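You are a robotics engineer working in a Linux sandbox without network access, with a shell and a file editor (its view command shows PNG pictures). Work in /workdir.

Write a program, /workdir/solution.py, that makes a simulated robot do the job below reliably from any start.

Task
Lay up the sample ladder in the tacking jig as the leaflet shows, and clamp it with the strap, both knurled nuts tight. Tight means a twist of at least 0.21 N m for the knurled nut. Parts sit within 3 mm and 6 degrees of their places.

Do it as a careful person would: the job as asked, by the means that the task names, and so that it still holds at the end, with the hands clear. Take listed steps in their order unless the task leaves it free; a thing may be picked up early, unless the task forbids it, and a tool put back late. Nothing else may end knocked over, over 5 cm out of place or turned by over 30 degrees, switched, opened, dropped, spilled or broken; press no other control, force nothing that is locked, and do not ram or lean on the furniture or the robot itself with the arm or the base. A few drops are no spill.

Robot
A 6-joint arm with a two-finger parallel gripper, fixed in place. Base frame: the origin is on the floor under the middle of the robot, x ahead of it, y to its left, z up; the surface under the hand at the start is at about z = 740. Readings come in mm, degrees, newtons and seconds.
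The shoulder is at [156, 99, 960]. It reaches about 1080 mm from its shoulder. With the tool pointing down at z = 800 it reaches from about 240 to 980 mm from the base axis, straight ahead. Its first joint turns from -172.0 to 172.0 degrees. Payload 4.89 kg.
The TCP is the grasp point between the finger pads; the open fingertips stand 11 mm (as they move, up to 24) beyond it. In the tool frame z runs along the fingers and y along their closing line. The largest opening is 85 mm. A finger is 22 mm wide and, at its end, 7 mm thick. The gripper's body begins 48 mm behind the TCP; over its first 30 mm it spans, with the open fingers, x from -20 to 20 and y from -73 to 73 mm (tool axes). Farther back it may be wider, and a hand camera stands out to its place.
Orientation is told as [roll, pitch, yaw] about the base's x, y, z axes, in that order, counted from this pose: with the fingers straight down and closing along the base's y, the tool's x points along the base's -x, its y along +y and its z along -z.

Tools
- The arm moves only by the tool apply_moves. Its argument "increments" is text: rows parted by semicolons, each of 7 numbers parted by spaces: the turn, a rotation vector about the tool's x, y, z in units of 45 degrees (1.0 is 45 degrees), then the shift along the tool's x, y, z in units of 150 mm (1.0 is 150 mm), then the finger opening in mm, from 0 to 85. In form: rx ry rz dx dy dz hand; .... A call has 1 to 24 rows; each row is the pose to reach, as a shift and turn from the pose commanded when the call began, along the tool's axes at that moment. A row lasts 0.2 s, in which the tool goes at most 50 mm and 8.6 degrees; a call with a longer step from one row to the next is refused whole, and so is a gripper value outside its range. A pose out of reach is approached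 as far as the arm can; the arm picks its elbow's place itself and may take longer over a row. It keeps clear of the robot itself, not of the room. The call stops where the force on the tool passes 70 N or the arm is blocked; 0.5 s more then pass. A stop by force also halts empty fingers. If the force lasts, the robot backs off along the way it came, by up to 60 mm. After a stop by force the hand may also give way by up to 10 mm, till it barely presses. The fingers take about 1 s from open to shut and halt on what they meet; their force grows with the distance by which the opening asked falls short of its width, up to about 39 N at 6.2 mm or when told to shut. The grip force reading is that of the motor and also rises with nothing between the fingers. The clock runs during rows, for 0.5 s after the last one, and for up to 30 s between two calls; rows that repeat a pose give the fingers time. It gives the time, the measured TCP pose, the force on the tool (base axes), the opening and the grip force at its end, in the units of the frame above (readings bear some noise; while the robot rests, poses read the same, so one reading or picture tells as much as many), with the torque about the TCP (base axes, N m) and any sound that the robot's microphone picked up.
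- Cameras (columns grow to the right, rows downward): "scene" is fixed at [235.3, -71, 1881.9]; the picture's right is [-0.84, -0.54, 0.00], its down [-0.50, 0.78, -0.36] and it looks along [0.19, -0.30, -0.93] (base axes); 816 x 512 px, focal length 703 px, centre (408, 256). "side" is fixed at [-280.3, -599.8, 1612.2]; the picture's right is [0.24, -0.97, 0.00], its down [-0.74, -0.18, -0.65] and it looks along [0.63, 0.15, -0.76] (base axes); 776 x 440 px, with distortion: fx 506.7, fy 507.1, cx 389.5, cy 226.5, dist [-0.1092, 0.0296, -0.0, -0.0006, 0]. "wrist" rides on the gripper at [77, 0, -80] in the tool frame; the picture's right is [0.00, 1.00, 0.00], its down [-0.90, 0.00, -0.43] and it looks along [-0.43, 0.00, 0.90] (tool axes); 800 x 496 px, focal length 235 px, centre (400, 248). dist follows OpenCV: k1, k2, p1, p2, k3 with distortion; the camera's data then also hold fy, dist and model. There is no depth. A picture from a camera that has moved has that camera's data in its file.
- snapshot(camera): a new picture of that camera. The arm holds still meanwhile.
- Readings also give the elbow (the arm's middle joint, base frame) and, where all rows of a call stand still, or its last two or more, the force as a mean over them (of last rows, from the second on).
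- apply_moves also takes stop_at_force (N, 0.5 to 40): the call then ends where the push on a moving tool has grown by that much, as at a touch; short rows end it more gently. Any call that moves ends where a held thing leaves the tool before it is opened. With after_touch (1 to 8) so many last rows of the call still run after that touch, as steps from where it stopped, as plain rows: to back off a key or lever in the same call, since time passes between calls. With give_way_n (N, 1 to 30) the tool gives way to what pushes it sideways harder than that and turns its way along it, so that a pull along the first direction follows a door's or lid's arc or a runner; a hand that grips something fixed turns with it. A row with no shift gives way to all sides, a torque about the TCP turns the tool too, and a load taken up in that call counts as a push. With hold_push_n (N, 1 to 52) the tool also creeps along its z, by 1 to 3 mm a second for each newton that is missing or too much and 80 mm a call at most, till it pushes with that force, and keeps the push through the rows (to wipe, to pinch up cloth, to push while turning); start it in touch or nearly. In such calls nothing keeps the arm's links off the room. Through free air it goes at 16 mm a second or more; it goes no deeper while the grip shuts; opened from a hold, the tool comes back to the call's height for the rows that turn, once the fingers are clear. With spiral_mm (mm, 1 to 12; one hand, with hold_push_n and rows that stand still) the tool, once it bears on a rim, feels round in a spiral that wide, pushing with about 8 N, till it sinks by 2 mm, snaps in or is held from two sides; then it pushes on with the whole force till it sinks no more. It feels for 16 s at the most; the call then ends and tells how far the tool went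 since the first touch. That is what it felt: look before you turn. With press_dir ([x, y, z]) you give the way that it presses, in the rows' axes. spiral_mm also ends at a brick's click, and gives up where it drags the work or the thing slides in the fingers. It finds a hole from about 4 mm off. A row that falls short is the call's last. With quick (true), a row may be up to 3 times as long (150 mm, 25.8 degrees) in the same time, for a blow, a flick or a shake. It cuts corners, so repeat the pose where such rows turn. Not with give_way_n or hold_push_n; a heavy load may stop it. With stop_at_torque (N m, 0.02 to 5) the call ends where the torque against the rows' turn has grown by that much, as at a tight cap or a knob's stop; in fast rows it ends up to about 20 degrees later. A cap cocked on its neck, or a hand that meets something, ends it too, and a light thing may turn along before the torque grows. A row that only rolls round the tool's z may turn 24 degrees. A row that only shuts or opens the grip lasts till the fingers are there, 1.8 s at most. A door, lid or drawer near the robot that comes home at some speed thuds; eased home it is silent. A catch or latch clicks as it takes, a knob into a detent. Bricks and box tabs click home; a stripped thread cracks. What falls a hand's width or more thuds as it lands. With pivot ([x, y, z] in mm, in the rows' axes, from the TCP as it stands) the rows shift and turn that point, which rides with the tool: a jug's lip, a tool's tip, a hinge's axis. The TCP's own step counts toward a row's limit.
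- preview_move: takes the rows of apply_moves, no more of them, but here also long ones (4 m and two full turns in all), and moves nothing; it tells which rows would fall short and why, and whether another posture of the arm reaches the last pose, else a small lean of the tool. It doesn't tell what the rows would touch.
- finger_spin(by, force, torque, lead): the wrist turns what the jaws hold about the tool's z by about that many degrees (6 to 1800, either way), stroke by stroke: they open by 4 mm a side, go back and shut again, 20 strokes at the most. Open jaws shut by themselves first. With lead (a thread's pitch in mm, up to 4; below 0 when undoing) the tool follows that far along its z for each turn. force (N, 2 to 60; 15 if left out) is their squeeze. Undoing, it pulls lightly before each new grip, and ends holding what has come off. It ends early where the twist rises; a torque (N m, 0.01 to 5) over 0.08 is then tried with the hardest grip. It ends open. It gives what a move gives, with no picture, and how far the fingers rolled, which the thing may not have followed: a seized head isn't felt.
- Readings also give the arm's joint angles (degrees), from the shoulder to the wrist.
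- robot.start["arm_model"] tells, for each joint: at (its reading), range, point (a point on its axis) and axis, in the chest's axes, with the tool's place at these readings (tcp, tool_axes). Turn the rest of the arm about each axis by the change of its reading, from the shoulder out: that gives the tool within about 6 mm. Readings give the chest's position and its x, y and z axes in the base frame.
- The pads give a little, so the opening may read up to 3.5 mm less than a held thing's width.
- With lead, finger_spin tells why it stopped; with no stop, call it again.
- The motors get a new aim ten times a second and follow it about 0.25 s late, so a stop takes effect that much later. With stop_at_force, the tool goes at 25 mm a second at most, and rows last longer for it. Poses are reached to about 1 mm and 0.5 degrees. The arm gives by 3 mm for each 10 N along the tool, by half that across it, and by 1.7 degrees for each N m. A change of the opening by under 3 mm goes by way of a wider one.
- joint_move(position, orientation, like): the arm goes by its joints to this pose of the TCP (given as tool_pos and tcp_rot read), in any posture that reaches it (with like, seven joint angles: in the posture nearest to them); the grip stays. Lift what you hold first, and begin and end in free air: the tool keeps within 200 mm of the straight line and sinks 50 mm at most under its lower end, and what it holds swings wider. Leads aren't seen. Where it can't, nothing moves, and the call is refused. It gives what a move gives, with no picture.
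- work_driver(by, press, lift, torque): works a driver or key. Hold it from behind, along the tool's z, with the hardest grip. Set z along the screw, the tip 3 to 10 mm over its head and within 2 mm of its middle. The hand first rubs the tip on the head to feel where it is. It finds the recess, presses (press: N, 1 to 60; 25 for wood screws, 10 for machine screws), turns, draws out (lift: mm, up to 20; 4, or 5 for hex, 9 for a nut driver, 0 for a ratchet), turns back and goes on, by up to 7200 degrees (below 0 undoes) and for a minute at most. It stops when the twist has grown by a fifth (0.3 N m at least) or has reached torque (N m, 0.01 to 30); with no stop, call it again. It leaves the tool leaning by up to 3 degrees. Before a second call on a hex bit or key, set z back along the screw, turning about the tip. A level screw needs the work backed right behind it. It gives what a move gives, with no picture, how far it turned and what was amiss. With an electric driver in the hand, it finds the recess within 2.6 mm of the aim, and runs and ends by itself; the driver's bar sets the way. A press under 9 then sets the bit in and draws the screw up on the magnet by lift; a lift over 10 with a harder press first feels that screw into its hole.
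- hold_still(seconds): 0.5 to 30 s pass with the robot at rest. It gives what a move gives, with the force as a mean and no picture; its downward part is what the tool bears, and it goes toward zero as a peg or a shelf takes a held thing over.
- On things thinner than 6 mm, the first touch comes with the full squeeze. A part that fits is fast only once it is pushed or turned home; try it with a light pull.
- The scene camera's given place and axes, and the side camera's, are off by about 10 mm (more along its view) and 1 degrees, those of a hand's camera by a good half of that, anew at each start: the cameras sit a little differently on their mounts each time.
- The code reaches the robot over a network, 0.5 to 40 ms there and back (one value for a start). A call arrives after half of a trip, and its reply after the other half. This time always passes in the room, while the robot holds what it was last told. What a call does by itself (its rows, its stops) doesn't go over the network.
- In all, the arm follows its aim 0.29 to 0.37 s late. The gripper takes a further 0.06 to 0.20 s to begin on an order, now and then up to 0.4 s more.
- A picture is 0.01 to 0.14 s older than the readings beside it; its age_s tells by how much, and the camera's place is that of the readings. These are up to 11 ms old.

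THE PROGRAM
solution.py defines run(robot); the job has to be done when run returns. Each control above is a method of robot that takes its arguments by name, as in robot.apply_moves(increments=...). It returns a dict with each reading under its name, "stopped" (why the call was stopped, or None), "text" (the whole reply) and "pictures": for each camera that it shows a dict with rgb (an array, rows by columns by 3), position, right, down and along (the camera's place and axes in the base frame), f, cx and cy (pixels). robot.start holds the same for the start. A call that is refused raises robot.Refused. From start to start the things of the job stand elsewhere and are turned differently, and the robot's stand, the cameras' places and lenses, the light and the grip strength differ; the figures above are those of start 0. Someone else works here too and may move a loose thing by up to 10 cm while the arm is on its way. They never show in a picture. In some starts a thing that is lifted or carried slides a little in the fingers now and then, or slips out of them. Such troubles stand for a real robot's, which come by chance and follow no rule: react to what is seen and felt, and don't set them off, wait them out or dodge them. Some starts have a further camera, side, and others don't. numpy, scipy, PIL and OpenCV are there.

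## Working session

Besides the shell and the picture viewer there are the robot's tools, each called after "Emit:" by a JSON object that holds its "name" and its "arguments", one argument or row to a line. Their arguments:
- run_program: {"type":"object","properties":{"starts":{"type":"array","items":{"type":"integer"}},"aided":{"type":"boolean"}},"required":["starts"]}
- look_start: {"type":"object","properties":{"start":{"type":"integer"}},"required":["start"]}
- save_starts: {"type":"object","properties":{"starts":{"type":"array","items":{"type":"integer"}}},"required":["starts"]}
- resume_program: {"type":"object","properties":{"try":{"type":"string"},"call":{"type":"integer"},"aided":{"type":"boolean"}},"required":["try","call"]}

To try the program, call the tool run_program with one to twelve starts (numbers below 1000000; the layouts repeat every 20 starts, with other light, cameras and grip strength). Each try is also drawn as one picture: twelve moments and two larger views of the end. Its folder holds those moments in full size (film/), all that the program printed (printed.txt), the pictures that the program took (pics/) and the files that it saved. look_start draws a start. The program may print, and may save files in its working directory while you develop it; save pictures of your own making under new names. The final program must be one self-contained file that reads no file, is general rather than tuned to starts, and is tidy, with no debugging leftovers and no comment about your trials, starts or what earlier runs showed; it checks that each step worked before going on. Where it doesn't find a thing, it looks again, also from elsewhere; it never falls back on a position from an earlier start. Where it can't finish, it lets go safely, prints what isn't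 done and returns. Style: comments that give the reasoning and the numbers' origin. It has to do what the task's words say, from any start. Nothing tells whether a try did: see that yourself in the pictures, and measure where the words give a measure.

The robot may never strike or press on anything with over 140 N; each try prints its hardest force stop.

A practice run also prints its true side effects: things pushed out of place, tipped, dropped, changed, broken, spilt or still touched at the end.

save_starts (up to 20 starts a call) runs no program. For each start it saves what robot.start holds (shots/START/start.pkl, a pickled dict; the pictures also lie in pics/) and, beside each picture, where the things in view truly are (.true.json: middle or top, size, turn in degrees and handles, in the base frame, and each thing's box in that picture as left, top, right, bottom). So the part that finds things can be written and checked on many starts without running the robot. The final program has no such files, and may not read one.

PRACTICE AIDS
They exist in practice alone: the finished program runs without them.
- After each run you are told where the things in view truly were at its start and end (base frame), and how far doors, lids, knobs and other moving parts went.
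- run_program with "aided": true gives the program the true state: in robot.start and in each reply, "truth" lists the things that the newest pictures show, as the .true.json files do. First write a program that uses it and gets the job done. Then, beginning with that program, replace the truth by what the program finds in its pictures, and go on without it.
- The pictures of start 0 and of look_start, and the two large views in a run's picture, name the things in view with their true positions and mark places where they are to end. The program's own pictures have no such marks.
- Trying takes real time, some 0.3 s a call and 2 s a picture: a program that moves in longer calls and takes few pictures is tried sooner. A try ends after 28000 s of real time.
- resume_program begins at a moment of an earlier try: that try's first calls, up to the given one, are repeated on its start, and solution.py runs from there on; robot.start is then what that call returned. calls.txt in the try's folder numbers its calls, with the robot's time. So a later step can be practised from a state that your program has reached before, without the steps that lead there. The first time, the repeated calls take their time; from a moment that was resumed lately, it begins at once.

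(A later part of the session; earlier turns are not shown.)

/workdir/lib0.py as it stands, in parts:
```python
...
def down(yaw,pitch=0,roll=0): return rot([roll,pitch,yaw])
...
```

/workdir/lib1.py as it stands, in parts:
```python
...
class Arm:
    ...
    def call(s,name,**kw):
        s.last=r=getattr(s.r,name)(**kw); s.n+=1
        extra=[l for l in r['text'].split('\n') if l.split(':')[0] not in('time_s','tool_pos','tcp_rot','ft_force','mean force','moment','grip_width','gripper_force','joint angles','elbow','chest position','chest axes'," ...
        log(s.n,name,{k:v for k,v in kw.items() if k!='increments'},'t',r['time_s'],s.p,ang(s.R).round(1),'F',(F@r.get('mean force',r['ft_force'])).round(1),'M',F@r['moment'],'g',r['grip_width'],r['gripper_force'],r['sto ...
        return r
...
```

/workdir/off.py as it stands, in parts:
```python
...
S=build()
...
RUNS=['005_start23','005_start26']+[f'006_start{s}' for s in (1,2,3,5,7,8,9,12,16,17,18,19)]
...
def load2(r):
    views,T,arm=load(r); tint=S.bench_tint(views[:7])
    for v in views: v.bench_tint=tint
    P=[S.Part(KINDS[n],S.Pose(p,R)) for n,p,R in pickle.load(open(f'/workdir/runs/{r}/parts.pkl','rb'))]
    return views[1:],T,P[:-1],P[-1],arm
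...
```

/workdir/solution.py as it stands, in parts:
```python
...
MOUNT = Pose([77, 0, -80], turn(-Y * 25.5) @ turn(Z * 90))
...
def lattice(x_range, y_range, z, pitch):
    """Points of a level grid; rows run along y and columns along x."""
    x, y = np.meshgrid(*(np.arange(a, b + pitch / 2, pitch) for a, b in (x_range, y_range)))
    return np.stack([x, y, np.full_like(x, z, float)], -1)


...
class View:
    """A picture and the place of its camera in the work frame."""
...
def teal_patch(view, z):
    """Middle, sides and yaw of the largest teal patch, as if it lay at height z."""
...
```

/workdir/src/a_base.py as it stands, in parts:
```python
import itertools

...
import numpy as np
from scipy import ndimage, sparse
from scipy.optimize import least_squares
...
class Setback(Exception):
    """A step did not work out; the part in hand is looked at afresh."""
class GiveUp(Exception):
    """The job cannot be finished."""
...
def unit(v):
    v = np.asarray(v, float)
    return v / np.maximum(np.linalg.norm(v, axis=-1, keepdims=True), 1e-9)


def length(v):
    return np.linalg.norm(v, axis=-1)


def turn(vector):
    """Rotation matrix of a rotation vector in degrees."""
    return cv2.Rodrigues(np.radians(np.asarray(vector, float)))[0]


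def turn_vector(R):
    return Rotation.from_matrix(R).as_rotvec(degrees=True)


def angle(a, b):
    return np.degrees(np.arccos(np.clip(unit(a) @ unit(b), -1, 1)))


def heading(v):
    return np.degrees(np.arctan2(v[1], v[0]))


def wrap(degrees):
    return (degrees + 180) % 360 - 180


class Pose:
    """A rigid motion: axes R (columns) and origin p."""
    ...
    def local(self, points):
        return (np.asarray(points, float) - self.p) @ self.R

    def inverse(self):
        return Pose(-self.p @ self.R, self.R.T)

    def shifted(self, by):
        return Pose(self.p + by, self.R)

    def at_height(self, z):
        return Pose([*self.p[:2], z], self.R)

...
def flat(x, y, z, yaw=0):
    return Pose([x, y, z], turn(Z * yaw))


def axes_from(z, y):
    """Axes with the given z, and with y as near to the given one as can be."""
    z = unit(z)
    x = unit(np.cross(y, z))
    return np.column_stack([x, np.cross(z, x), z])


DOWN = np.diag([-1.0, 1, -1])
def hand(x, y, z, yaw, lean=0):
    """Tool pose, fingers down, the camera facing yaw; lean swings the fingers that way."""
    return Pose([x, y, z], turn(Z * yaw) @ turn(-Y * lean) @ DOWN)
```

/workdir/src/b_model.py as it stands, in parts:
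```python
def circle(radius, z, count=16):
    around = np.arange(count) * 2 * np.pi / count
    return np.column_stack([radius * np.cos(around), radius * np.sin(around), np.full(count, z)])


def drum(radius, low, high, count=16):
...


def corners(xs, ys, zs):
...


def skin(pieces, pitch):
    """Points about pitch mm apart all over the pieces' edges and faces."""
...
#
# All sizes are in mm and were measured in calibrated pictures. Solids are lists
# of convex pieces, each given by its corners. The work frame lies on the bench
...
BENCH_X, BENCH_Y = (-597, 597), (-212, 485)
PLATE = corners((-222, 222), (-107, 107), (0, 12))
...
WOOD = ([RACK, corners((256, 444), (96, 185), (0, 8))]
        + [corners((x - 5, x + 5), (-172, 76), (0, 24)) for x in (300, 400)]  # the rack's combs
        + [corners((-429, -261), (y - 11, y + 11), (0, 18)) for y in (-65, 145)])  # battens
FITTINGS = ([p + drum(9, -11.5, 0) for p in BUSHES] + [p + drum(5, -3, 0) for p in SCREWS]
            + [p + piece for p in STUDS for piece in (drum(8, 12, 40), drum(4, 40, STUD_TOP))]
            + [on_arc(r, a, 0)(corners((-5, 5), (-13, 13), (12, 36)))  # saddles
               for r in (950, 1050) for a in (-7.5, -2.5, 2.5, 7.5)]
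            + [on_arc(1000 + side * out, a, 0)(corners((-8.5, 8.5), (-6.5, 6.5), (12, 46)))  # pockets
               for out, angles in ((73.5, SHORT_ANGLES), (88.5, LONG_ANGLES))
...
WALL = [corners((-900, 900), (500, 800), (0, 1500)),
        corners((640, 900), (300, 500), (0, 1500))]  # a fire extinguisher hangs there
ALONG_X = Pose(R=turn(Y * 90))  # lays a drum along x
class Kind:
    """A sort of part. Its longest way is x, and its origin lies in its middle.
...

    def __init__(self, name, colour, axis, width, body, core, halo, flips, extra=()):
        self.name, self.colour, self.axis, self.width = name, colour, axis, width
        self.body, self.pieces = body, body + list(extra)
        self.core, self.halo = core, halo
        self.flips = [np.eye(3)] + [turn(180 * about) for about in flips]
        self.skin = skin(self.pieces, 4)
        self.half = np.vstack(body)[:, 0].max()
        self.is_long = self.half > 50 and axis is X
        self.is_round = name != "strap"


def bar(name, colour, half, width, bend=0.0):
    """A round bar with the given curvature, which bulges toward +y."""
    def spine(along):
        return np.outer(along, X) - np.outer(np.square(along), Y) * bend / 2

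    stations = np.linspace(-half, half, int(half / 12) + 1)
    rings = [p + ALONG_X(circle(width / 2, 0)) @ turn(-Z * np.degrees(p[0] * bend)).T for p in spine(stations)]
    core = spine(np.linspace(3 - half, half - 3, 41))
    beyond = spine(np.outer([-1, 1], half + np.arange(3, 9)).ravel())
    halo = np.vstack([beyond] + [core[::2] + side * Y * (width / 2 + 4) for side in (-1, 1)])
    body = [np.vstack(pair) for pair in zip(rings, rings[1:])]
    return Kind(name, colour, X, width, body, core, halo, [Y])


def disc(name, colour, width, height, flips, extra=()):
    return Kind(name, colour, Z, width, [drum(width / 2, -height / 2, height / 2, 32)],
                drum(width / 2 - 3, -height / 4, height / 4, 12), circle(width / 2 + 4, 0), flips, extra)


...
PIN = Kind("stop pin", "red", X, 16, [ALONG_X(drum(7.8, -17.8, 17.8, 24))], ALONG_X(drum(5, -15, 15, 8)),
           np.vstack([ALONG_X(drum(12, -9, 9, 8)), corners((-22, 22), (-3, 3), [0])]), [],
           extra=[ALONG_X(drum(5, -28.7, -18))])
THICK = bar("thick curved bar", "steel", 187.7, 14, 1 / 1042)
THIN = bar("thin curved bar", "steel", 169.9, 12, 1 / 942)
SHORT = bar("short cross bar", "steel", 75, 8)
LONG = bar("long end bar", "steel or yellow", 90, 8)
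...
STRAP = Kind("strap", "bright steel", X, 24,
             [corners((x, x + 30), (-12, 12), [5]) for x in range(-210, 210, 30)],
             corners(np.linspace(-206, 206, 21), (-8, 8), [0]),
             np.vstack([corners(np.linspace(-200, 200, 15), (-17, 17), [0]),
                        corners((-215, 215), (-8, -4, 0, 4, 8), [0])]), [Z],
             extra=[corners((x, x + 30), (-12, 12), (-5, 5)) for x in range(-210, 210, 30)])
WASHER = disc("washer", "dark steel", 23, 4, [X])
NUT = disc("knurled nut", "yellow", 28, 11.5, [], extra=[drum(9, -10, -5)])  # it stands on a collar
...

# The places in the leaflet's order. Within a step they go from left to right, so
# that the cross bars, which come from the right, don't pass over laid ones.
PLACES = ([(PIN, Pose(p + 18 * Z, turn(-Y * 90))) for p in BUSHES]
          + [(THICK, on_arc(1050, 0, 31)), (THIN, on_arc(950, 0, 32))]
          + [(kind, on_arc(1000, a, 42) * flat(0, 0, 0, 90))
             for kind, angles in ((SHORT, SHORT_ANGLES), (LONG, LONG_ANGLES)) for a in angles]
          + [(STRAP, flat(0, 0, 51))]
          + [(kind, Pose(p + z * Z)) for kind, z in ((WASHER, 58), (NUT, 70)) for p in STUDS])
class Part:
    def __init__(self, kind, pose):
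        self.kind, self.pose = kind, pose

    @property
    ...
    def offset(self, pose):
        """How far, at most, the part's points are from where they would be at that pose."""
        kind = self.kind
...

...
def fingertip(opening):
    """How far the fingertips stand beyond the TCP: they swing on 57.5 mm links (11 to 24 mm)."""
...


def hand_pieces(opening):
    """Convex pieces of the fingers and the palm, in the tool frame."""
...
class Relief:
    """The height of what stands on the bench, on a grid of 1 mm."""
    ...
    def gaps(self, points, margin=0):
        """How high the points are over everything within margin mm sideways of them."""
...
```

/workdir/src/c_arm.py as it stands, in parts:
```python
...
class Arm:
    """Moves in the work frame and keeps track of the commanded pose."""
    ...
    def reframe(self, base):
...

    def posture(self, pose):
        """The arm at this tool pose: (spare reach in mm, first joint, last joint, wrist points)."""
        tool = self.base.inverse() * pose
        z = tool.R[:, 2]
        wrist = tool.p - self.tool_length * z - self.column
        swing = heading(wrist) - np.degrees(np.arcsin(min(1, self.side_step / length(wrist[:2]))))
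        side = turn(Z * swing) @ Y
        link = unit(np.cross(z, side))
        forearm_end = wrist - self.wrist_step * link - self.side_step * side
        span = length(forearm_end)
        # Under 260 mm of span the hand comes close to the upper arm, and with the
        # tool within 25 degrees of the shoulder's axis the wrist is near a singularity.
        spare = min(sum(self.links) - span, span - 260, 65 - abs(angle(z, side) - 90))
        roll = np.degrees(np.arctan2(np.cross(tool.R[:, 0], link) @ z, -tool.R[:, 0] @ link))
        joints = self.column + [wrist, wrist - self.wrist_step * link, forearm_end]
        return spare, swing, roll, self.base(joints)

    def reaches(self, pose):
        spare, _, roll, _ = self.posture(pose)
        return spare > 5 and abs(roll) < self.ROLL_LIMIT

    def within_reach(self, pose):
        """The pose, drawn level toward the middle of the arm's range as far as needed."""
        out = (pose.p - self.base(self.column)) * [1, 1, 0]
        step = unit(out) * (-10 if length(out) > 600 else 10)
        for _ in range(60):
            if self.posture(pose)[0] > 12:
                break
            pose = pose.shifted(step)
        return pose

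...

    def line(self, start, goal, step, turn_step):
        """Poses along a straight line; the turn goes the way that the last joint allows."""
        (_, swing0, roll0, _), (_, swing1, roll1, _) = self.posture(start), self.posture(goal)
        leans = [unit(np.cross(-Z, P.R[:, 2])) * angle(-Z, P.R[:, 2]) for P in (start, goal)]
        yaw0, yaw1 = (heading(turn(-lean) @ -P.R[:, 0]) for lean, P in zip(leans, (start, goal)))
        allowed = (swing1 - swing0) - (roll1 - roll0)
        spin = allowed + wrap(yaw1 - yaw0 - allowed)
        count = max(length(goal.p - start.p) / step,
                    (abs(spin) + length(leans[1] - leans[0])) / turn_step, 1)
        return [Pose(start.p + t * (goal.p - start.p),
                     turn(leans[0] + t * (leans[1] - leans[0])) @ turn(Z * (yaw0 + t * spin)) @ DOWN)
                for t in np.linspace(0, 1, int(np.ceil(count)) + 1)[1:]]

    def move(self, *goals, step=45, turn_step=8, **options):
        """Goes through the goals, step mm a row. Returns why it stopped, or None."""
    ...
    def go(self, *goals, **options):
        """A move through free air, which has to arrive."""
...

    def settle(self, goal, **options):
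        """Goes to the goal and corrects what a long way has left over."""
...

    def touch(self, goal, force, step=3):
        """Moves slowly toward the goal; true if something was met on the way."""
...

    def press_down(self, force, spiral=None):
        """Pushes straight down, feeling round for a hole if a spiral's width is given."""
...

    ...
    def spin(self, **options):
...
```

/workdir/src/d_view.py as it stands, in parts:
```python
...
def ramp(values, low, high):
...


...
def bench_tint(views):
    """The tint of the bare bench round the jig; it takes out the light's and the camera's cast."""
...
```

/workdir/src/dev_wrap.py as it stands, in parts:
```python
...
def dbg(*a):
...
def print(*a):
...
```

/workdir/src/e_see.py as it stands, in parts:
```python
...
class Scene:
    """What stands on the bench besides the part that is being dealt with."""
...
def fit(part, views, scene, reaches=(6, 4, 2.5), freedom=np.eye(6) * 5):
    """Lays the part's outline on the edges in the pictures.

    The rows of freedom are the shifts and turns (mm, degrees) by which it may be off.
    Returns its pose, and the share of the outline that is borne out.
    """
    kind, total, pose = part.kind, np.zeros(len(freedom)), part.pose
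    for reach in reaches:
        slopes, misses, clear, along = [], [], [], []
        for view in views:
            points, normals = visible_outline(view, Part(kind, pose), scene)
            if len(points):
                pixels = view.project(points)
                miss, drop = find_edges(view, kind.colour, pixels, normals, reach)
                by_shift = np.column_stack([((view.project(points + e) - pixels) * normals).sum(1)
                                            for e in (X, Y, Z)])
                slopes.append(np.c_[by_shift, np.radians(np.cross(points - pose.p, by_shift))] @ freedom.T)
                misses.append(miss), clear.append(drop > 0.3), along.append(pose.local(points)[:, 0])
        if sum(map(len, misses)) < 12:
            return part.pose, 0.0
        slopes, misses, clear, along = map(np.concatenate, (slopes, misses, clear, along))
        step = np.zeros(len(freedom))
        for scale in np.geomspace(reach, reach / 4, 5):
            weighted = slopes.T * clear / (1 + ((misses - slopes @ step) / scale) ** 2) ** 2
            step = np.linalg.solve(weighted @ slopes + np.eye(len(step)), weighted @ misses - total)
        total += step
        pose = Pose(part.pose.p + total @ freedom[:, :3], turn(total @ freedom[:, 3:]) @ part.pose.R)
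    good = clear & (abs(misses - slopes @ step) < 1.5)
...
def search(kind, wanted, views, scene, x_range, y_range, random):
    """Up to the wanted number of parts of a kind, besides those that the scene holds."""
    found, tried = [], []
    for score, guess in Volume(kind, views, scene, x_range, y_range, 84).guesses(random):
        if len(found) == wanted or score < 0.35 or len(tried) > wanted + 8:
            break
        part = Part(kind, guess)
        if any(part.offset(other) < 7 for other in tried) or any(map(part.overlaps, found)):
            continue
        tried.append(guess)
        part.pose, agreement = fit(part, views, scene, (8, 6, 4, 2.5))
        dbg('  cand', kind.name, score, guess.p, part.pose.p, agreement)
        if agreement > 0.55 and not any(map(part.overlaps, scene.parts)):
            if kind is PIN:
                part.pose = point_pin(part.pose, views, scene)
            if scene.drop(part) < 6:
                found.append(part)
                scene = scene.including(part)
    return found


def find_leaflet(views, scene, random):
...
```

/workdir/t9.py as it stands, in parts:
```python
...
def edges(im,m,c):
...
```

```bash
cd /workdir && cat > src/f_plan.py <<'E'


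# ------------------------------------------------------------------- planning

def squared(kind, pose):
    """The pose with a round part's arbitrary spin, and tilts within the noise, taken out."""
    along = pose.R @ kind.axis
    if kind is WASHER and along[2] < 0:
        along = -along
    if abs(along[2]) > np.cos(np.radians(8)):
        along = Z * np.sign(along[2])
    elif abs(along[2]) * kind.half < 1.3:
        along = unit(along * [1, 1, 0])
    level = unit(np.cross(Z, along)) if abs(along[2]) < 1 else Y
    if not kind.spins:  # the way a curved bar bulges counts
        own = unit(np.cross(np.cross(along, pose.R[:, 1]), along))
        level = level * np.sign(level @ own) if abs(level @ own) > np.cos(np.radians(12)) else own
    R = axes_from(along, level)
    return Pose(pose.p, R if kind.axis is Z else R @ turn(-Y * 90))


class Grasp:
    """hold: the tool's pose in the part's frame. A makeshift grasp only serves to move a part aside."""

    def __init__(self, hold, width, cost, makeshift, family):
        self.hold, self.width, self.cost, self.makeshift, self.family = hold, width, cost, makeshift, family


@functools.cache
def grasps(kind):
    """All the ways to hold a kind of part."""
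    # Where the part's middle line meets the pad: to the side of its middle, behind its tip; the cost.
    spots = [(0, 6, 0), (0, 4.5, 0.6), (0, 3, 1.6), (0, 2, 3.5)]
    corner_spots = [(side * x, back, cost) for side in (-1, 1) for x, back, cost in ((6.5, 4.5, 1), (8.5, 2.5, 4))]
    twists, slants = range(0, 360, 15), (0, -10, 10, -20, 20, -30, 30)
    stations = [side * s for s in (0, 8, 16, 25, 40, 60, 85, 110, 135, 160) for side in (-1, 1) if s < kind.half - 5][1:]
    if kind is PIN:
        spots, slants, stations = spots + corner_spots, (90, 75, 55, 45, 35, 20, 0, -20, -45, -90), (3, -5, 11)
    elif kind is NUT:
        spots, slants, stations = spots + corner_spots, (0, 20, 45, 90, 135, 160, 180), (0,)
    elif kind is WASHER:
        spots, slants, stations = [(0, 3.2, 0), (0, 2.2, 0.5), (0, 1.2, 1), (0, 0.4, 3)], (0, 15, 30, 60, 90), (0,)
    elif kind is STRAP:
        spots, twists = [(0, 4, 0), (0, 2.5, 1), (0, 1, 2)], (0,)
    ways = []
    for twist, slant, station, side in itertools.product(twists, slants, stations, (0, 180)):
        R = turn(kind.axis * twist) @ turn(Y * slant) @ DOWN @ turn(Z * side)
        askew = (kind is NUT and slant > 0) or abs(station) > 45  # too heavy on one side to lay well
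        ways.append((kind.spine(station) * Pose(R=R), kind.width, abs(station - stations[0]) / 14, askew,
                     (slant, station, side, 0 if kind.spins else twist)))
        if kind is PIN and slant == 0 and station == -5:  # end to end, for a pin that lies along an edge
            ways.append((Pose(X * station, R @ turn(Z * 90)), 46.5, 3, True, (side,)))
    return [Grasp(at * Pose([-x, 0, back - fingertip(width)]), width, cost + extra, makeshift, (family, x, back))
            for at, width, cost, makeshift, family in ways for x, back, extra in spots]


# The gripper's body with the wrist's flange, and the hand camera with its bracket.
HOUSING = skin([drum(46, -80, -200, 12), corners((40, 102), (-28, 28), (-68, -120))], 12)


@functools.cache
def finger_skin(width, gap):
    """Points of the space that the pads sweep as they close, and of the rest of the hand."""
    opening = min(85, width + 2 * gap)
    tip = fingertip(width)
    pads = [corners((-11, 11), (side * width / 2, side * (opening / 2 + 7.5)), (tip - 20, tip)) for side in (-1, 1)]
    rest = skin(hand_pieces(opening), 7)
    return skin(pads, 2.5), rest[rest[:, 2] < tip - 16]


class Plan:
    def __init__(self, grasp, opening, target, release, cost):
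        self.grasp, self.opening, self.target, self.release, self.cost = grasp, opening, target, release, cost


class Planner:
    """Chooses grasps and ways that keep the hand clear of what a scene holds."""

    # Room to spare at each side of the part, room round the pads, and the cost of making do with it.
    ROOMS = ((9, 5, 0), (6, 3, 0.4), (4, 2, 1.5), (2.5, 1, 4), (1.6, 0, 9))

    def __init__(self, arm, scene):
        self.arm, self.scene, self.relief = arm, scene, scene.relief

    @staticmethod
    def awkwardness(R):
        """Cost of tool axes: least with the fingers down and the camera on the robot's side."""
        lean = np.degrees(np.arccos(np.clip(-R[..., 2, 2], -1, 1)))
        return np.where(lean < 57, lean / 10 + 6 * abs(R[..., 2, 1]) + 0.3 * (1 + R[..., 1, 0]) ** 2, np.inf)

    def body_gap(self, tool):
        wrist = self.relief.gaps(self.arm.posture(tool)[3], 66).min() - 70  # its housings are 120 mm across
        return min(wrist, self.relief.gaps(tool(HOUSING), 8).min() - 5)

    def room(self, tool, width, rooms):
        """(opening, cost) for the fingers at this pose, or None if the hand has no room there."""
        if not all(self.arm.reaches(tool.shifted(Z * up)) for up in (0, 90)) or self.body_gap(tool) < 0:
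            return None
        for gap, margin, cost in rooms:
            pads, rest = finger_skin(width, gap)
            if self.relief.gaps(tool(pads), margin).min() > 0.6 and self.relief.gaps(tool(rest), 3).min() > 1.5:
                return width + 2 * gap, cost
        return None

    def options(self, part, makeshift):
        """The grasps with what they cost before room is counted, the cheapest first."""
        choice = [grasp for grasp in grasps(part.kind) if makeshift or not grasp.makeshift]
        costs = self.awkwardness(part.pose.R @ [grasp.hold.R for grasp in choice]) + [g.cost for g in choice]
        return [(costs[i], choice[i]) for i in np.argsort(costs) if costs[i] < np.inf]

    def delivery(self, grasp, targets, let_go_early):
        """The best of the (pose, cost) targets for this grasp, as (cost, pose, opening)."""
        best = (np.inf, None, None)
        costs = self.awkwardness([pose.R for pose, _ in targets] @ grasp.hold.R) + [cost for _, cost in targets]
        for i in np.argsort(costs)[:30]:
            if costs[i] >= best[0]:
                break
            room = self.room((targets[i][0] * grasp.hold).shifted(Z * let_go_early), grasp.width, self.ROOMS[1:4])
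            if room and costs[i] + room[1] - 0.4 < best[0]:
                best = (costs[i] + room[1] - 0.4, targets[i][0], room[0])
        return best

    def transfer(self, part, targets, makeshift=False):
        """The best plan to take the part to one of the (pose, cost) targets, or None."""
        kind, best, deliveries = part.kind, None, {}
        spins = [turn(kind.axis * degrees) for degrees in range(0, 360 if kind.spins else 1, 15)]
        targets = [(pose * Pose(R=flip @ spin), cost) for pose, cost in targets for flip in kind.flips for spin in spins]
        least = min(cost for _, cost in targets)
        for cost, grasp in self.options(part, makeshift):
            limit = best.cost if best else np.inf
            if cost + least >= limit:
                break
            if grasp.family not in deliveries:
                # A washer that is on its stud may slide down the last 2 mm by itself.
                deliveries[grasp.family] = self.delivery(grasp, targets, 2.2 if kind is WASHER else 0)
            extra, target, release = deliveries[grasp.family]
            room = cost + extra < limit and self.room(part.pose * grasp.hold, grasp.width, self.ROOMS)
            if room and cost + extra + room[1] < limit:
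                best = Plan(grasp, room[0], target, release, cost + extra + room[1])
        return best

    def resting_places(self, part, R):
        """Free, level places for the part with axes R (turned any way), as (pose, cost), the best first."""
        kind, places = part.kind, []
        spots = lattice((-540, 540), (-180, 420), 0, 12).reshape(-1, 3)
        outline = kind.skin[::len(kind.skin) // 80 + 1]
        for yaw in range(0, 360, 30 if kind.is_long else 45):
            turned = turn(Z * yaw) @ R
            points = spots[:, None] + outline @ turned.T * [1, 1, 0]
            under, round_about = (-self.relief.gaps(points, margin) for margin in (0, 16 if kind.is_long else 30))
            height = round_about.max(1)
            bears = (under == height[:, None]) & (-self.scene.ground.gaps(points) == under)
            good = np.all([bears[:, side * outline[:, 0] > 0.3 * kind.half].any(1) for side in (-1, 1)], 0)
            good &= (height == 0) | (height == 18) & (kind.half > 150)  # on the bench or across its battens
            to_edge = np.minimum(BENCH_X[1] - abs(points[..., 0]), points[..., 1] - BENCH_Y[0]).min(1)
            good &= to_edge > 20
            costs = (length(spots[:, :2] - part.pose.p[:2]) / 100 + ramp(to_edge, 120, 20) * (5 if kind.spins else 1)
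                     + angle(turned @ kind.axis, part.pose.R @ kind.axis) / 90)
            places += [(Pose(spots[i] + Z * (height[i] - (kind.skin @ R[2]).min()), turned), costs[i])
                       for i in np.flatnonzero(good)]
        return sorted(places, key=lambda place: place[1])

    def route(self, start, goal, shy):
        """Corners of a way round the leaflet; if shy, also round the jig, the rack and the bench's edges."""
        nodes = np.vstack([start, goal, lattice((-560, 560), (-160, 400), 0, 80).reshape(-1, 3)]) * [1, 1, 0]
        legs = nodes[None] - nodes[:, None]
        points = nodes[:, None, None] + legs[:, :, None] * np.linspace(0, 1, 30)[:, None]
        price = 1 + 10.0 * (self.scene.ground.gaps(points, 66) < -90)
        if shy:
            price += 6 * (self.scene.ground.gaps(points, 30) < -20)
            price += 4 * ((abs(points[..., 0]) > 530) | (points[..., 1] < -130))
        before = dijkstra(price.mean(-1) * length(legs) + 25, indices=1, return_predecessors=True)[1]
        way = [0]
        while way[-1] != 1:
            way.append(before[way[-1]])
        return nodes[way]

    def safe_height(self, tool, load, clearance):
        """The lowest height of the tool that leaves clearance under the hand and its load."""
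        fingers = finger_skin(5 * round(self.arm.width / 5), 2)
        gap = self.relief.gaps(tool(np.vstack([fingers[0][::5], fingers[1], *load])), 12).min()
        return tool.p[2] - min(gap - clearance, self.body_gap(tool) - 5)

    def way(self, goal, step, clearance, load=(), shy=False):
        """Poses from the tool's place up, across at a safe height, and to over the goal."""
        start = self.arm.aim
        corners_of_way = self.route(start.p, goal.p, shy)
        run = np.r_[0, np.cumsum(length(np.diff(corners_of_way, axis=0)))]
        poses = [start] + self.arm.line(start, goal, step / 2, step / 11 if step > 40 else 3, run[-1])
        for pose, at in zip(poses[1:], np.linspace(0, run[-1], len(poses))[1:]):
            pose.p[:2] = [np.interp(at, run, c) for c in corners_of_way.T[:2]]
        heights = [self.safe_height(pose, load, clearance) for pose in poses]
        heights = ndimage.maximum_filter1d(heights, 5)
        heights = np.minimum(np.maximum.accumulate(heights), np.maximum.accumulate(heights[::-1])[::-1])
        poses = [pose.at_height(max(z, pose.p[2])) for pose, z in zip(poses, heights)]
        return [self.arm.within_reach(pose) for pose in poses[:-1:2] + poses[-1:]]
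E
cat > src/g_job.py <<'E'


# -------------------------------------------------------------------- the job

SEARCH_ORDER = (PIN, NUT, STRAP, THICK, THIN, LONG, SHORT, WASHER)  # the plainest to see come first
IN_PLACE = 2.8  # mm; the task allows 3
PITCH = 1.25  # of the studs' M8 thread
TORQUE = 0.33  # N m; the task asks for 0.21, and the reading is good to some 0.03


class Lookout:
    """Keeps the map of the bench up to date, and moves the hand safely over it."""

    def __init__(self, robot):
        self.robot, self.arm = robot, Arm(robot)
        self.mount, self.tint = MOUNT, (0, 0)
        self.ground, self.leaflet = Relief(WOOD + FITTINGS + WALL + [PLATE]), []
        self.parts = []
        self.random = np.random.default_rng(0)

    def scene(self, without=None):
        return Scene(self.ground, self.leaflet, [part for part in self.parts if part is not without])

    def picture(self):
        view = View(self.robot.snapshot(camera="wrist")["pictures"]["wrist"], self.arm)
        view.bench_tint = self.tint
        return view.place(self.arm.base, self.mount)

    def pictures(self, poses):
        """A picture from each of the tool poses, or from as near to it as is safe."""
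        planner, views = Planner(self.arm, self.scene()), []
        for pose in poses:
            way = planner.way(self.arm.within_reach(pose), 44, 25)
            if self.arm.opening < 85:  # the fingers open only when they are up
                self.arm.go(way.pop(0))
                self.arm.opening = 85
                way += way[-1:] * max(0, 5 - len(way))
            self.arm.go(*way, way[-1])  # the repeated pose lets the arm come to rest
            views.append(self.picture())
        return views

    def find_jig(self):
        """Finds the teal plate, and makes it the work frame."""
        arm = self.arm
        guess = teal_patch(View(self.robot.start["pictures"]["scene"]), 752)
        spots = [guess[0]] if guess else []
        spots += [(turn(Z * (heading(arm.pose.p) + swing)) @ (600 * X))[:2] for swing in (0, 35, -35, 70, -70)]
        arm.go(arm.aim.at_height(1060))  # 320 mm over the bench clears the leaflet
        for _ in range(12):
            if not spots:
                break
            spot = spots.pop(0)
            arm.go(arm.within_reach(hand(*spot, 1060, heading(spot))))
            patch = teal_patch(self.picture(), 752)
            if patch and np.allclose(patch[1], np.ptp(PLATE, axis=0)[1::-1], rtol=0.13):
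                middle, _, yaw = patch
                yaw += 180 * (abs(wrap(yaw + 90 - heading(middle))) > 90)
                return arm.reframe(flat(*middle, 740, yaw).inverse())
            if patch and length(patch[0] - spot) > 30:
                spots.insert(0, patch[0])
        raise GiveUp("the jig was not found")

    def calibrate(self, views, searches):
        base, self.mount, good = calibrate(views, self.arm.base, self.mount, searches)
        self.arm.reframe(base)
        dbg('calibrated', good, base.inverse().p, heading(base.R[0]), self.mount.p)
        return good

    def get_to_know_bench(self):
        """Calibrates the hand camera on the jig's rings, then finds the leaflet and the parts."""
        self.find_jig()
        self.arm.go(hand(0, 0, 320, 90))
        views = self.pictures([hand(0, 50, 170, 90)])
        self.calibrate(views, (20, 6))
        # Different yaws show the camera's offset across the tool, leans its offset along it.
        for up in (0, 25, -20):
            views += self.pictures([hand(x, y, z + up, yaw, lean) for x, y, z, yaw, lean in (
                (170, 20, 110, 90, 0), (90, 0, 130, 180, 0), (-150, 0, 130, 180, 0), (0, 60, 150, 90, -25),
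                (0, -20, 150, 90, 20), (150, 0, 130, 0, 0), (-90, 0, 130, 0, 0), (-170, 20, 110, 90, 0))])
            if self.calibrate(views, (14, 4, 2)) >= 24:
                break
        else:
            raise GiveUp("the jig's place could not be measured")
        self.tint = bench_tint(views)
        for view in views:
            view.bench_tint = self.tint
        views += self.pictures(self.overview(0)[:12])
        leaflet = find_leaflet(views, self.scene(), self.random)
        if leaflet:
            dbg('leaflet', leaflet.pose.p, heading(leaflet.pose.R[:, 0]))
            self.leaflet = leaflet.pieces
            self.ground = Relief([leaflet.pose(piece) for piece in LEAFLET_STEPS], self.ground)
        self.update(views + self.pictures(self.overview(0)[12:] if leaflet else []), BENCH_X, BENCH_Y)

    def overview(self, scatter):
        """Poses that see each spot of the bench from several sides; the first twelve stay clear of its back."""
        spots = [(-270, -10), (-450, -100), (-470, 170), (-270, 150), (-90, 170), (-90, -90), (90, -60), (280, -120),
                 (450, -40), (340, 40), (90, 160), (270, 170),
                 (480, 180), (520, 370), (340, 340), (-440, 340)]
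        return [hand(*(spot + self.random.uniform(-scatter, scatter, 2)), 160, 90) for spot in spots]

    def missing(self, kind):
        return sum(k is kind for k, _ in PLACES) - sum(part.kind is kind for part in self.parts)

    def confirm(self, part, views):
        """Measures a part anew. If the pictures show that it isn't there, it is struck off the map."""
        pose, agreement = fit(part, views, self.scene(part), (10, 6, 4, 2.5))
        dbg('confirm', part.kind.name, part.pose.p, pose.p, turn_vector(pose.R @ part.pose.R.T), agreement)
        if agreement is None:
            return False
        if agreement > 0.5:
            part.pose = squared(part.kind, pose)
        else:
            self.parts.remove(part)
        return agreement > 0.5

    def update(self, views, x_range, y_range):
        """Brings the map of a patch of the bench into line with these pictures."""
        low, high = np.transpose([x_range, y_range])
        for part in list(self.parts):
            if (part.pose.p[:2] > low).all() and (part.pose.p[:2] < high).all():
                self.confirm(part, views)
        for _ in range(2):  # a part that lies on another is only believed once that is known
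            count = len(self.parts)
            for kind in filter(self.missing, SEARCH_ORDER):
                found = search(kind, self.missing(kind), views, self.scene(), x_range, y_range, self.random)
                self.parts += [Part(kind, squared(kind, part.pose)) for part in found]
                dbg('found', kind.name, [part.pose.p for part in found], 'missing', self.missing(kind))
            if len(self.parts) == count:
                break

    def look_round(self, spot, reach):
        """Looks at what lies within reach mm of a spot, from five sides."""
        first = self.random.uniform(0, 360)
        poses = [hand(*(spot + turn(Z * (first + 72 * i)) @ X * 0.4 * reach + 50 * Y)[:2], 135, 90) for i in range(5)]
        ranges = (np.clip([c - reach, c + reach], *limits) for c, limits in zip(spot, (BENCH_X, BENCH_Y)))
        self.update(self.pictures(poses), *ranges)

    def look_everywhere(self):
        self.update(self.pictures(self.overview(35)), BENCH_X, BENCH_Y)

    def close_views(self, part, yaw):
        """Pictures from both sides of a part; of a long one, from over each end."""
        ahead, side = turn(Z * yaw).T[:2]
        if part.kind.half > 100:
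            ends = [part.pose(part.kind.spine(s * part.kind.half).p) for s in (-1, 1)]
            ends.sort(key=lambda end: length(end - self.arm.pose.p))
            spots = [ends[0] - 50 * side, ends[0] + 50 * side, ends[1] + 50 * side, ends[1] - 50 * side]
            spots = [spot + 65 * ahead for spot in spots]
        else:
            spots = [part.pose.p + 45 * ahead + s * 55 * side for s in (-1, 1)]
            spots.sort(key=lambda spot: length(spot - self.arm.pose.p))
        return self.pictures([hand(*spot + 65 * Z, yaw) for spot in spots])


class Job(Lookout):
    def __init__(self, robot):
        super().__init__(robot)
        self.held = None  # the part in the hand
        self.hold = None  # the tool's pose in its frame
        self.tight = False

    def occupant(self, place):
        kind, pose = place
        for part in self.parts:
            # A nut has its place once it is on the thread; clamp() runs it down.
            rise = np.clip(part.pose.p[2] - pose.p[2], -3, 4) * (kind is NUT)
            if part.kind is kind and part.offset(pose.shifted(rise * Z)) < IN_PLACE:
                return part
        return None

    def loose(self):
        laid = [self.occupant(place) for place in PLACES]
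        return [part for part in self.parts if part not in laid]

    def lying_on(self, part, above):
        """The loose parts that reach over a part's footprint, at least so far above its middle."""
        core = part.pose(part.kind.core)
        found = []
        for other in self.loose():
            apart = other.pose(other.kind.skin)[:, None] - core
            near = length(apart[..., :2]) < (part.kind.width / 2 if part.kind.is_long else 4)
            if other is not part and (near & (apart[..., 2] > above)).any():
                found.append(other)
        return found

    # ---- picking up

    def pick(self, part, plan, views):
        """Takes the part as planned. A last picture from just over it shows whether it still lies there."""
        arm, scene = self.arm, self.scene(part)
        planner = Planner(arm, self.scene())
        goal = part.pose * plan.grasp.hold
        arm.opening = plan.opening
        way = planner.way(goal.shifted(30 * Z), 44, 14)
        arm.go(*way, *way[-1:] * max(1, 6 - len(way)))
        view = self.picture()
        pose, agreement = fit(part, [view], scene, (6, 4, 2.5), np.diag([2, 2, 0.05, 0.05, 0.05, 1.0]))
        dbg('last look', pose.p - part.pose.p, agreement)
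        if agreement is not None and (agreement < 0.4 or length(pose.p - part.pose.p) > 3):
            raise Setback(f"the {part.kind.name} has moved")
        arm.settle(way[-1])
        near = goal.shifted(Z * (part.pose(part.kind.skin)[:, 2].max() - goal(Z * 24)[2] + 6))
        if near.p[2] < arm.aim.p[2] - 15 and arm.move(near, step=12, stop_at_force=10):
            raise Setback("the hand met something on the way down")
        on_flat = part.kind is WASHER and planner.relief.gaps(goal(corners([0], (-15, 15), [24]))).min() < 2.5
        met = arm.touch(goal.shifted(-3 * Z * on_flat), 3 if on_flat else 7, step=2 if on_flat else 5)
        if met and arm.pose.p[2] > goal.p[2] + 2:
            raise Setback("the fingers came down on something")
        if met:
            arm.go(arm.aim.shifted(0.5 * Z))
        arm.fingers(0)
        dbg('gripped', arm.width, (goal.inverse() * arm.pose).p, turn_vector(goal.R.T @ arm.pose.R))
        if not -4 < arm.width - plan.grasp.width < 3.5:
            arm.fingers(plan.opening)
            raise Setback(f"the fingers did not close on the {part.kind.name}")
        # The pads centre and square the part; only the misses along them remain.
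        miss = goal.inverse() * arm.pose
        self.held, self.hold = part, plan.grasp.hold * Pose(miss.p * [1, 0, 1], turn(turn_vector(miss.R) * Y))
        self.parts.remove(part)
        arm.go(arm.aim.shifted(12 * Z), step=6)

    def in_hand(self):
        self.held.pose = self.arm.pose * self.hold.inverse()
        return self.held

    def carry(self, target):
        """Takes the held part to over the target: low and slowly, so that it falls softly if it slips."""
        kind, goal = self.held.kind, target * self.hold
        load = [self.hold.local(kind.skin)]
        way = Planner(self.arm, self.scene()).way(goal, 22, 9, load, shy=not kind.is_long)
        self.arm.go(*way, step=24)
        self.arm.settle(way[-1])

    def check_hold(self):
        """Measures how the part sits between the pads, along which it may have slid."""
        view, part, R = self.picture(), self.in_hand(), self.arm.pose.R
        freedom = np.array([[*R[:, 0] * 2, 0, 0, 0], [*R[:, 1] * 0.3, 0, 0, 0], [*R[:, 2] * 0.15, 0, 0, 0], [0, 0, 0, *R[:, 1] * 0.3]])
        pose, agreement = fit(part, [view], self.scene(), (10, 6, 4, 2.5), freedom)
        dbg('in hand', (pose.p - part.pose.p) @ R, turn_vector(pose.R @ part.pose.R.T) @ R, agreement)

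    # ---- putting down

    def lower(self, target, force, shift=(0, 0, 0)):
        """Lowers the held part onto the target till it touches; returns how high over it that was."""
        arm, goal = self.arm, (target * self.hold).shifted(shift)
        arm.settle(goal.at_height(arm.aim.p[2]))
        dbg('over', arm.pose.p - goal.p, turn_vector(arm.pose.R @ goal.R.T))
        arm.touch(goal.shifted(-4 * Z), force, step=2.5)
        dbg('lowered', self.in_hand().pose.p - target.p, arm.reply['ft_force'], arm.reply['moment'], arm.width)
        return self.in_hand().pose.p[2] - target.p[2]

    def seat(self, target):
        """Brings the held part home in the jig; true if it went down all the way."""
        arm, kind, top = self.arm, self.held.kind, self.arm.aim.p[2]
        # The nut is home on the thread's start; the washer, where the fingertips meet the strap.
        home = {NUT: 6.2, WASHER: 3.5}.get(kind, 2)
        along, across = target.R[:, 0], target.R[:, 1]
        shifts = [0 * X] + ([s * along for s in (1.7, -1.7, 3.4, -3.4)] if kind.is_long else [])
        for shift in shifts:
            if self.lower(target, 4, shift) < home:
                return True
            if not kind.is_long:
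                arm.press_down(8, spiral=4)
                dbg('spiral', self.in_hand().pose.p - target.p, arm.reply['stopped'])
                if self.in_hand().pose.p[2] - target.p[2] < home:
                    return True
            arm.go(arm.aim.at_height(min(top, arm.aim.p[2] + 5)), step=5)
        return False

    def let_go(self, opening):
        part = self.in_hand()
        self.arm.fingers(opening)
        self.held = None
        self.parts.append(part)
        self.arm.go(self.arm.aim.shifted(-self.arm.aim.R[:, 2] * 22), step=11)

    def put_aside(self, target, opening):
        self.carry(target)
        self.lower(target, 2.5)
        self.let_go(opening)

    def plan_aside(self, part, place):
        """A plan to lay the part on a free spot, from which it can then be taken to its place."""
        kind, planner = part.kind, Planner(self.arm, self.scene(part))
        # A nut that is upside down is turned over in two steps, by way of its rim.
        for R in [np.eye(3)] + [turn(Y * 90)] * (kind is NUT):
            tried = []
            for pose, cost in planner.resting_places(part, R):
                if any(Part(kind, pose).offset(other) < 40 for other in tried):
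                    continue
                tried.append(pose)
                plan = planner.transfer(part, [(pose, cost)], makeshift=True)
                if plan and (place is None or R[2, 2] < 0.5 or planner.transfer(Part(kind, pose), [(place, 0)])):
                    return plan
                if len(tried) > 12:
                    break
        return None

    def plan_for(self, part, place):
        """(plan, whether it ends at the place); without a place, the part is only to be moved aside."""
        plan = place and Planner(self.arm, self.scene(part)).transfer(part, [(place, 0)])
        direct = bool(plan) and plan.cost < (16 if part.kind is PIN else 7)
        if not direct:
            aside = self.plan_aside(part, place)
            plan, direct = aside or plan, not aside
        if not plan:
            raise Setback(f"there is no room to grip the {part.kind.name}")
        dbg('plan', part.kind.name, part.pose.p, direct, plan.cost, plan.grasp.family, plan.opening, plan.release, plan.target.p,
            [(round(yaw_of(P * plan.grasp.hold)), round(angle((P * plan.grasp.hold).R[:, 2], -Z))) for P in (part.pose, plan.target)])
        return plan, direct

    def move_part(self, part, place):
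        """Looks at a part closely, takes it to the place or aside, and looks how it lies there."""
        plan, _ = self.plan_for(part, place)
        views = self.close_views(part, yaw_of(part.pose * plan.grasp.hold))
        if not self.confirm(part, views):
            raise Setback(f"the {part.kind.name} is not where it was")
        if part not in self.loose():
            return
        plan, direct = self.plan_for(part, place)
        self.pick(part, plan, views)
        if direct:
            self.carry(plan.target)
            self.check_hold()
            if not self.seat(plan.target):
                raise Setback(f"the {part.kind.name} did not go into its place")
            if part.kind is NUT:
                self.start_nut()
            self.let_go(plan.release)
            part.pose = plan.target.at_height(part.pose.p[2]) if part.kind is NUT else plan.target
        else:
            self.put_aside(plan.target, plan.release)
        if not self.confirm(part, self.close_views(part, yaw_of(plan.target * plan.grasp.hold))):
            raise Setback(f"the {part.kind.name} did not stay where it was put")

    def start_nut(self):
        """Two turns put the nut safely on the thread, still well above the washer."""
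        reply = self.arm.spin(by=720, lead=PITCH, torque=TORQUE, force=15)
        dbg('spun', reply.get('fingers rolled'), reply['stopped'], self.arm.pose.p)

    def free_hand(self):
        """Lays a held part on the nearest free spot, and lifts the hand clear."""
        arm = self.arm
        if self.held and arm.width > 3:
            part = self.in_hand()
            try:
                arm.go(arm.aim.shifted(10 * Z), step=5)
                for pose, _ in Planner(arm, self.scene()).resting_places(part, part.pose.R):
                    if Planner(arm, self.scene()).room((pose * self.hold).shifted(3 * Z), part.kind.width, Planner.ROOMS[:1]):
                        self.put_aside(pose, arm.width + 10)
                        break
            except Setback as trouble:
                dbg('while freeing', trouble)
            if self.held and arm.width > 3:
                arm.move(arm.aim.at_height(10), step=4, stop_at_force=3)
                arm.fingers(arm.width + 10)
        self.held = None
        arm.move(arm.within_reach(arm.aim.at_height(max(arm.aim.p[2], 115))), step=15)

    def fill(self, place):
        """Gets a part into one place of the jig, coping with what goes wrong on the way."""
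        kind, pose = place
        self.spot = pose.p
        choice = [part for part in self.loose() if part.kind is kind]
        if not choice:
            return self.look_everywhere()
        part = min(choice, key=lambda part: length(part.pose.p - pose.p) + 1000 * part.failures)
        obstacles = self.lying_on(part, 3) + [o for o in self.lying_on(Part(kind, pose), -9) if o is not part]
        part, pose = (obstacles[0], None) if obstacles else (part, pose)
        try:
            self.move_part(part, pose)
        except Setback as trouble:
            print(f"Setback with a {part.kind.name}: {trouble}")
            part.failures += 1
            if self.held:
                self.in_hand()
            self.free_hand()
            self.look_round(part.pose.p, 170 + part.kind.half)

    def lay_up(self):
        """Always works on the first place, in the leaflet's order, that is not filled."""
        attempts = collections.Counter()
        while empty := [place for place in PLACES if not self.occupant(place)]:
            attempts[empty[0]] += 1
            if attempts[empty[0]] > 10:
                raise GiveUp(f"no {empty[0][0].name} could be brought to its place")
            dbg('==== place', PLACES.index(empty[0]), empty[0][0].name, 'attempt', attempts[empty[0]], 't', self.arm.reply['time_s'])
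            self.fill(empty[0])

    def clamp(self):
        """Runs both nuts down by turns, as one alone would lever the strap's other end up."""
        arm, firm = self.arm, 0
        for place in itertools.islice(itertools.cycle(PLACES[:-3:-1]), 30):
            nut, seat = self.occupant(place), place[1]
            arm.opening = 44
            over = hand(*seat.p[:2], 115, 90)
            arm.go(*Planner(arm, self.scene()).way(over, 44, 10), over)
            nut.pose, agreement = fit(Part(NUT, seat.at_height(nut.pose.p[2])), [self.picture()], self.scene(nut),
                                      (8, 4, 2.5), np.eye(6)[2:3] * 3)
            gap = nut.pose.p[2] - seat.p[2]
            arm.settle(over)
            arm.go(over.at_height(nut.pose.p[2] + fingertip(NUT.width) - 5), step=12)
            reply = arm.spin(by=max(150, (gap - 1) / PITCH * 360), lead=PITCH, torque=TORQUE, force=15)
            dbg('nut', seat.p[0], gap, agreement, reply.get('fingers rolled'), reply['stopped'], arm.pose.p, arm.width)
            firm = firm + 1 if "torque asked" in (reply["stopped"] or "") else 0
            arm.go(arm.aim.at_height(115), step=15)
            if firm == 3:  # the first is tried again after the second
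                self.tight = True
                return


def run(robot):
    job = Job(robot)
    job.get_to_know_bench()
    job.lay_up()
    job.clamp()
    job.pictures([hand(0, 40, 170, 90)])
E
python3 - <<'E'
s=open('src/a_base.py').read()
s=s.replace("import itertools","import collections\nimport functools\nimport itertools").replace("from scipy import ndimage, sparse","from scipy import ndimage")
s+='''

def lean_of(tool):
    """The rotation vector by which a tool's fingers are swung from straight down."""
    return unit(np.cross(-Z, tool.R[:, 2])) * angle(-Z, tool.R[:, 2])


def yaw_of(tool):
    return heading(turn(-lean_of(tool)) @ -tool.R[:, 0])
'''
open('src/a_base.py','w').write(s)
s=open('src/c_arm.py').read()
s=s.replace('''        leans = [unit(np.cross(-Z, P.R[:, 2])) * angle(-Z, P.R[:, 2]) for P in (start, goal)]
        yaw0, yaw1 = (heading(turn(-lean) @ -P.R[:, 0]) for lean, P in zip(leans, (start, goal)))
''','''        leans, yaw0, yaw1 = (lean_of(start), lean_of(goal)), yaw_of(start), yaw_of(goal)
''').replace("def line(self, start, goal, step, turn_step):","def line(self, start, goal, step, turn_step, distance=0):").replace("count = max(length(goal.p - start.p) / step,","count = max(length(goal.p - start.p) / step, distance / step,")
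s=s.replace("Under 260 mm","Under 170 mm").replace("span - 260","span - 170").replace("if self.posture(pose)[0] > 12:","if self.posture(pose)[0] > 5:").replace("spare > 5 and","spare > 8 and")
open('src/c_arm.py','w').write(s)
s=open('src/b_model.py').read()
s=s.replace('''    def __init__(self, name, colour, axis, width, body, core, halo, flips, extra=()):
''','''    def __init__(self, name, colour, axis, width, body, core, halo, flips, extra=(), bend=0, is_round=True):
''').replace('''        self.is_round = name != "strap"
''','''        self.bend, self.is_round = bend, is_round
        self.spins = is_round and not bend  # it looks the same however it is turned about its axis

    def spine(self, along):
        return spine(along, self.bend)


def spine(along, bend):
    """The frame at a place along a bar of the given curvature, which bulges toward +y."""
    return flat(along, -along ** 2 * bend / 2, 0, -np.degrees(along * bend))
''')
a=s.index('def bar('); b=s.index('def disc(')
s=s[:a]+'''def bar(name, colour, half, width, bend=0):
    rings = [spine(s, bend)(ALONG_X(circle(width / 2, 0))) for s in np.linspace(-half, half, int(half / 12) + 1)]
    core = np.array([spine(s, bend).p for s in np.linspace(3 - half, half - 3, 41)])
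    halo = np.vstack([spine(side * (half + s), bend).p for side in (-1, 1) for s in range(3, 9)]
                     + [core[::2] + side * Y * (width / 2 + 4) for side in (-1, 1)])
    return Kind(name, colour, X, width, [np.vstack(pair) for pair in zip(rings, rings[1:])], core, halo, [Y],
                bend=bend)


'''+s[b:]
s=s.replace("[0])]), [Z],\n","[0])]), [Z], is_round=False,\n")
s=s.replace('''
# The places in the leaflet's''','''LEAFLET_STEPS = [corners((-219, 219), (y - 1, 188), (0, (y + 3) * 272 / 145)) for y in range(0, 145, 3)]

# The places in the leaflet's''')
s=s.replace("        self.kind, self.pose = kind, pose\n","        self.kind, self.pose, self.failures = kind, pose, 0\n")
open('src/b_model.py','w').write(s)
s=open('src/e_see.py').read()
s=s.replace("            return part.pose, 0.0","            return part.pose, None").replace("and the share of the outline that is borne out.","and the share of the outline that is borne out (None if none is in sight).").replace("if agreement > 0.55 and","if (agreement or 0) > 0.55 and")
open('src/e_see.py','w').write(s)
E
cat > mk.sh <<'E'
cd /workdir && cat src/[a-z]_*.py src/dev_wrap.py > solution.py && python3 -m py_compile solution.py
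E
cat > t17.py <<'E'
from off import *
import time
S.dbg=lambda *a:print(*[round(float(x),2) if isinstance(x,(float,np.floating)) else x for x in a])
def mkjob(r):
    views,T,parts,lf,arm=load2(r)
    j=S.Job(arm.robot); j.arm=arm; j.leaflet=lf.pieces; j.ground=S.Relief([lf.pose(p) for p in S.LEAFLET_STEPS],j.ground)
    j.parts=[S.Part(p.kind,S.squared(p.kind,p.pose)) for p in parts]; return j
if __name__=='__main__':
  for r in sys.argv[1:] or RUNS:
    j=mkjob(r); print('==',r); out=[]; S.dbg=lambda *a:out.append(a)
    for kind,pose in S.PLACES:
        c=[p for p in j.loose() if p.kind is kind]
        if not c: continue
        p=min(c,key=lambda p:S.length(p.pose.p-pose.p)); t=time.time()
        ob=j.lying_on(p,3)+[o for o in j.lying_on(S.Part(kind,pose),-9) if o is not p]
        if ob: print('  obstacle',kind.name,[o.kind.name for o in ob])
        try:
            plan,d=j.plan_for(p,pose)
            if plan.cost>2.5 or not d or len(sys.argv)>1: print('  ',*[round(float(x),2) if isinstance(x,(float,np.floating)) else x for x in out[-1][1:]],round(time.time()-t,1))
        except S.Setback as e: print('  ',e,p.pose.p,round(time.time()-t,1))
        p.pose=pose
E
sh mk.sh; python3 t17.py 005_start26
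```

```text
== 005_start26
   stop pin [ 23.5 172.1  28.6] True 0.0 ((90, 3, 0, 0), 0, 6) 34 28 [-179.3  -53.1   41.5] [(90, 0), (90, 0)] 0.2
   stop pin [ 176.3 -147.    28.5] True 0.0 ((90, 3, 0, 0), 0, 6) 34 28 [-197.1   45.3   41.5] [(90, 0), (90, 0)] 0.1
   stop pin [261.2 163.8  36.7] True 0.0 ((90, 3, 0, 0), 0, 6) 34 28 [179.3 -53.1  41.5] [(90, 0), (90, 0)] 0.1
   stop pin [307.6 271.1   8.8] False 1.01 ((0, 3, 0, 0), 0, 6) 34 28 [288.  240.    7.8] [(163, 0), (180, 0)] 1.4
   thick curved bar [-356.3   40.    24.1] True 0.3 ((0, 0, 0, 0), 0, 6) 32 26 [ 0. 64. 31.] [(90, 0), (0, 0)] 0.4
   thin curved bar [-239.9   -5.8    4.7] False 7.6 ((0, 16, 180, 0), 0, 3) 17.0 24 [-252.   72.   24.] [(86, 0), (89, 0)] 2.6
   short cross bar [347.3  60.   23.7] True 0.3 ((0, 0, 0, 0), 0, 6) 26 20 [-108.9    8.1   42. ] [(0, 0), (96, 0)] 0.3
   short cross bar [346.  -63.9  24.3] True 0.3 ((0, 0, 0, 0), 0, 6) 26 20 [-65.4  11.9  42. ] [(180, 0), (94, 0)] 0.1
   short cross bar [350.6 -32.8  23.4] True 0.3 ((0, 0, 180, 0), 0, 6) 26 20 [-21.8  13.8  42. ] [(180, 0), (91, 0)] 0.0
   short cross bar [353.4  29.   23.6] True 0.3 ((0, 0, 0, 0), 0, 6) 26 20 [21.8 13.8 42. ] [(180, 0), (89, 0)] 0.0
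   short cross bar [ 345.7 -125.1   25.1] True 0.3 ((0, 0, 0, 0), 0, 6) 26 20 [65.4 11.9 42. ] [(0, 0), (86, 0)] 0.0
   short cross bar [ 350.9 -156.8   24.9] True 0.3 ((0, 0, 180, 0), 0, 6) 26 20 [108.9   8.1  42. ] [(180, 0), (84, 0)] 0.1
   long end bar [350.3  -1.8  23.6] True 0.3 ((0, 0, 0, 0), 0, 6) 26 20 [-152.1    2.4   42. ] [(0, 0), (99, 0)] 0.2
   long end bar [347.5 -94.9  25.3] True 0.3 ((0, 0, 0, 0), 0, 6) 26 20 [152.1   2.4  42. ] [(0, 0), (81, 0)] 0.0
   strap [-404.2   40.3   22.3] True 0.3 ((0, 0, 0, 0), 0, 4) 42 36 [ 0.  0. 51.] [(90, 0), (180, 0)] 0.1
   washer [278.  116.3  19.1] True 0.0 ((0, 0, 180, 0), 0, 3.2) 41 35 [-195.    0.   58.] [(90, 0), (90, 0)] 0.1
   washer [325.9 116.3  19.3] True 0.0 ((0, 0, 180, 0), 0, 3.2) 41 35 [195.   0.  58.] [(90, 0), (90, 0)] 0.0
   knurled nut [132.8 201.6   9.8] True 0.0 ((0, 0, 180, 0), 0, 6) 46 40 [-195.    0.   70.] [(90, 0), (90, 0)] 0.1
   knurled nut [188.5 159.8  10.2] True 0.0 ((0, 0, 180, 0), 0, 6) 46 40 [195.   0.  70.] [(90, 0), (90, 0)] 0.0
```

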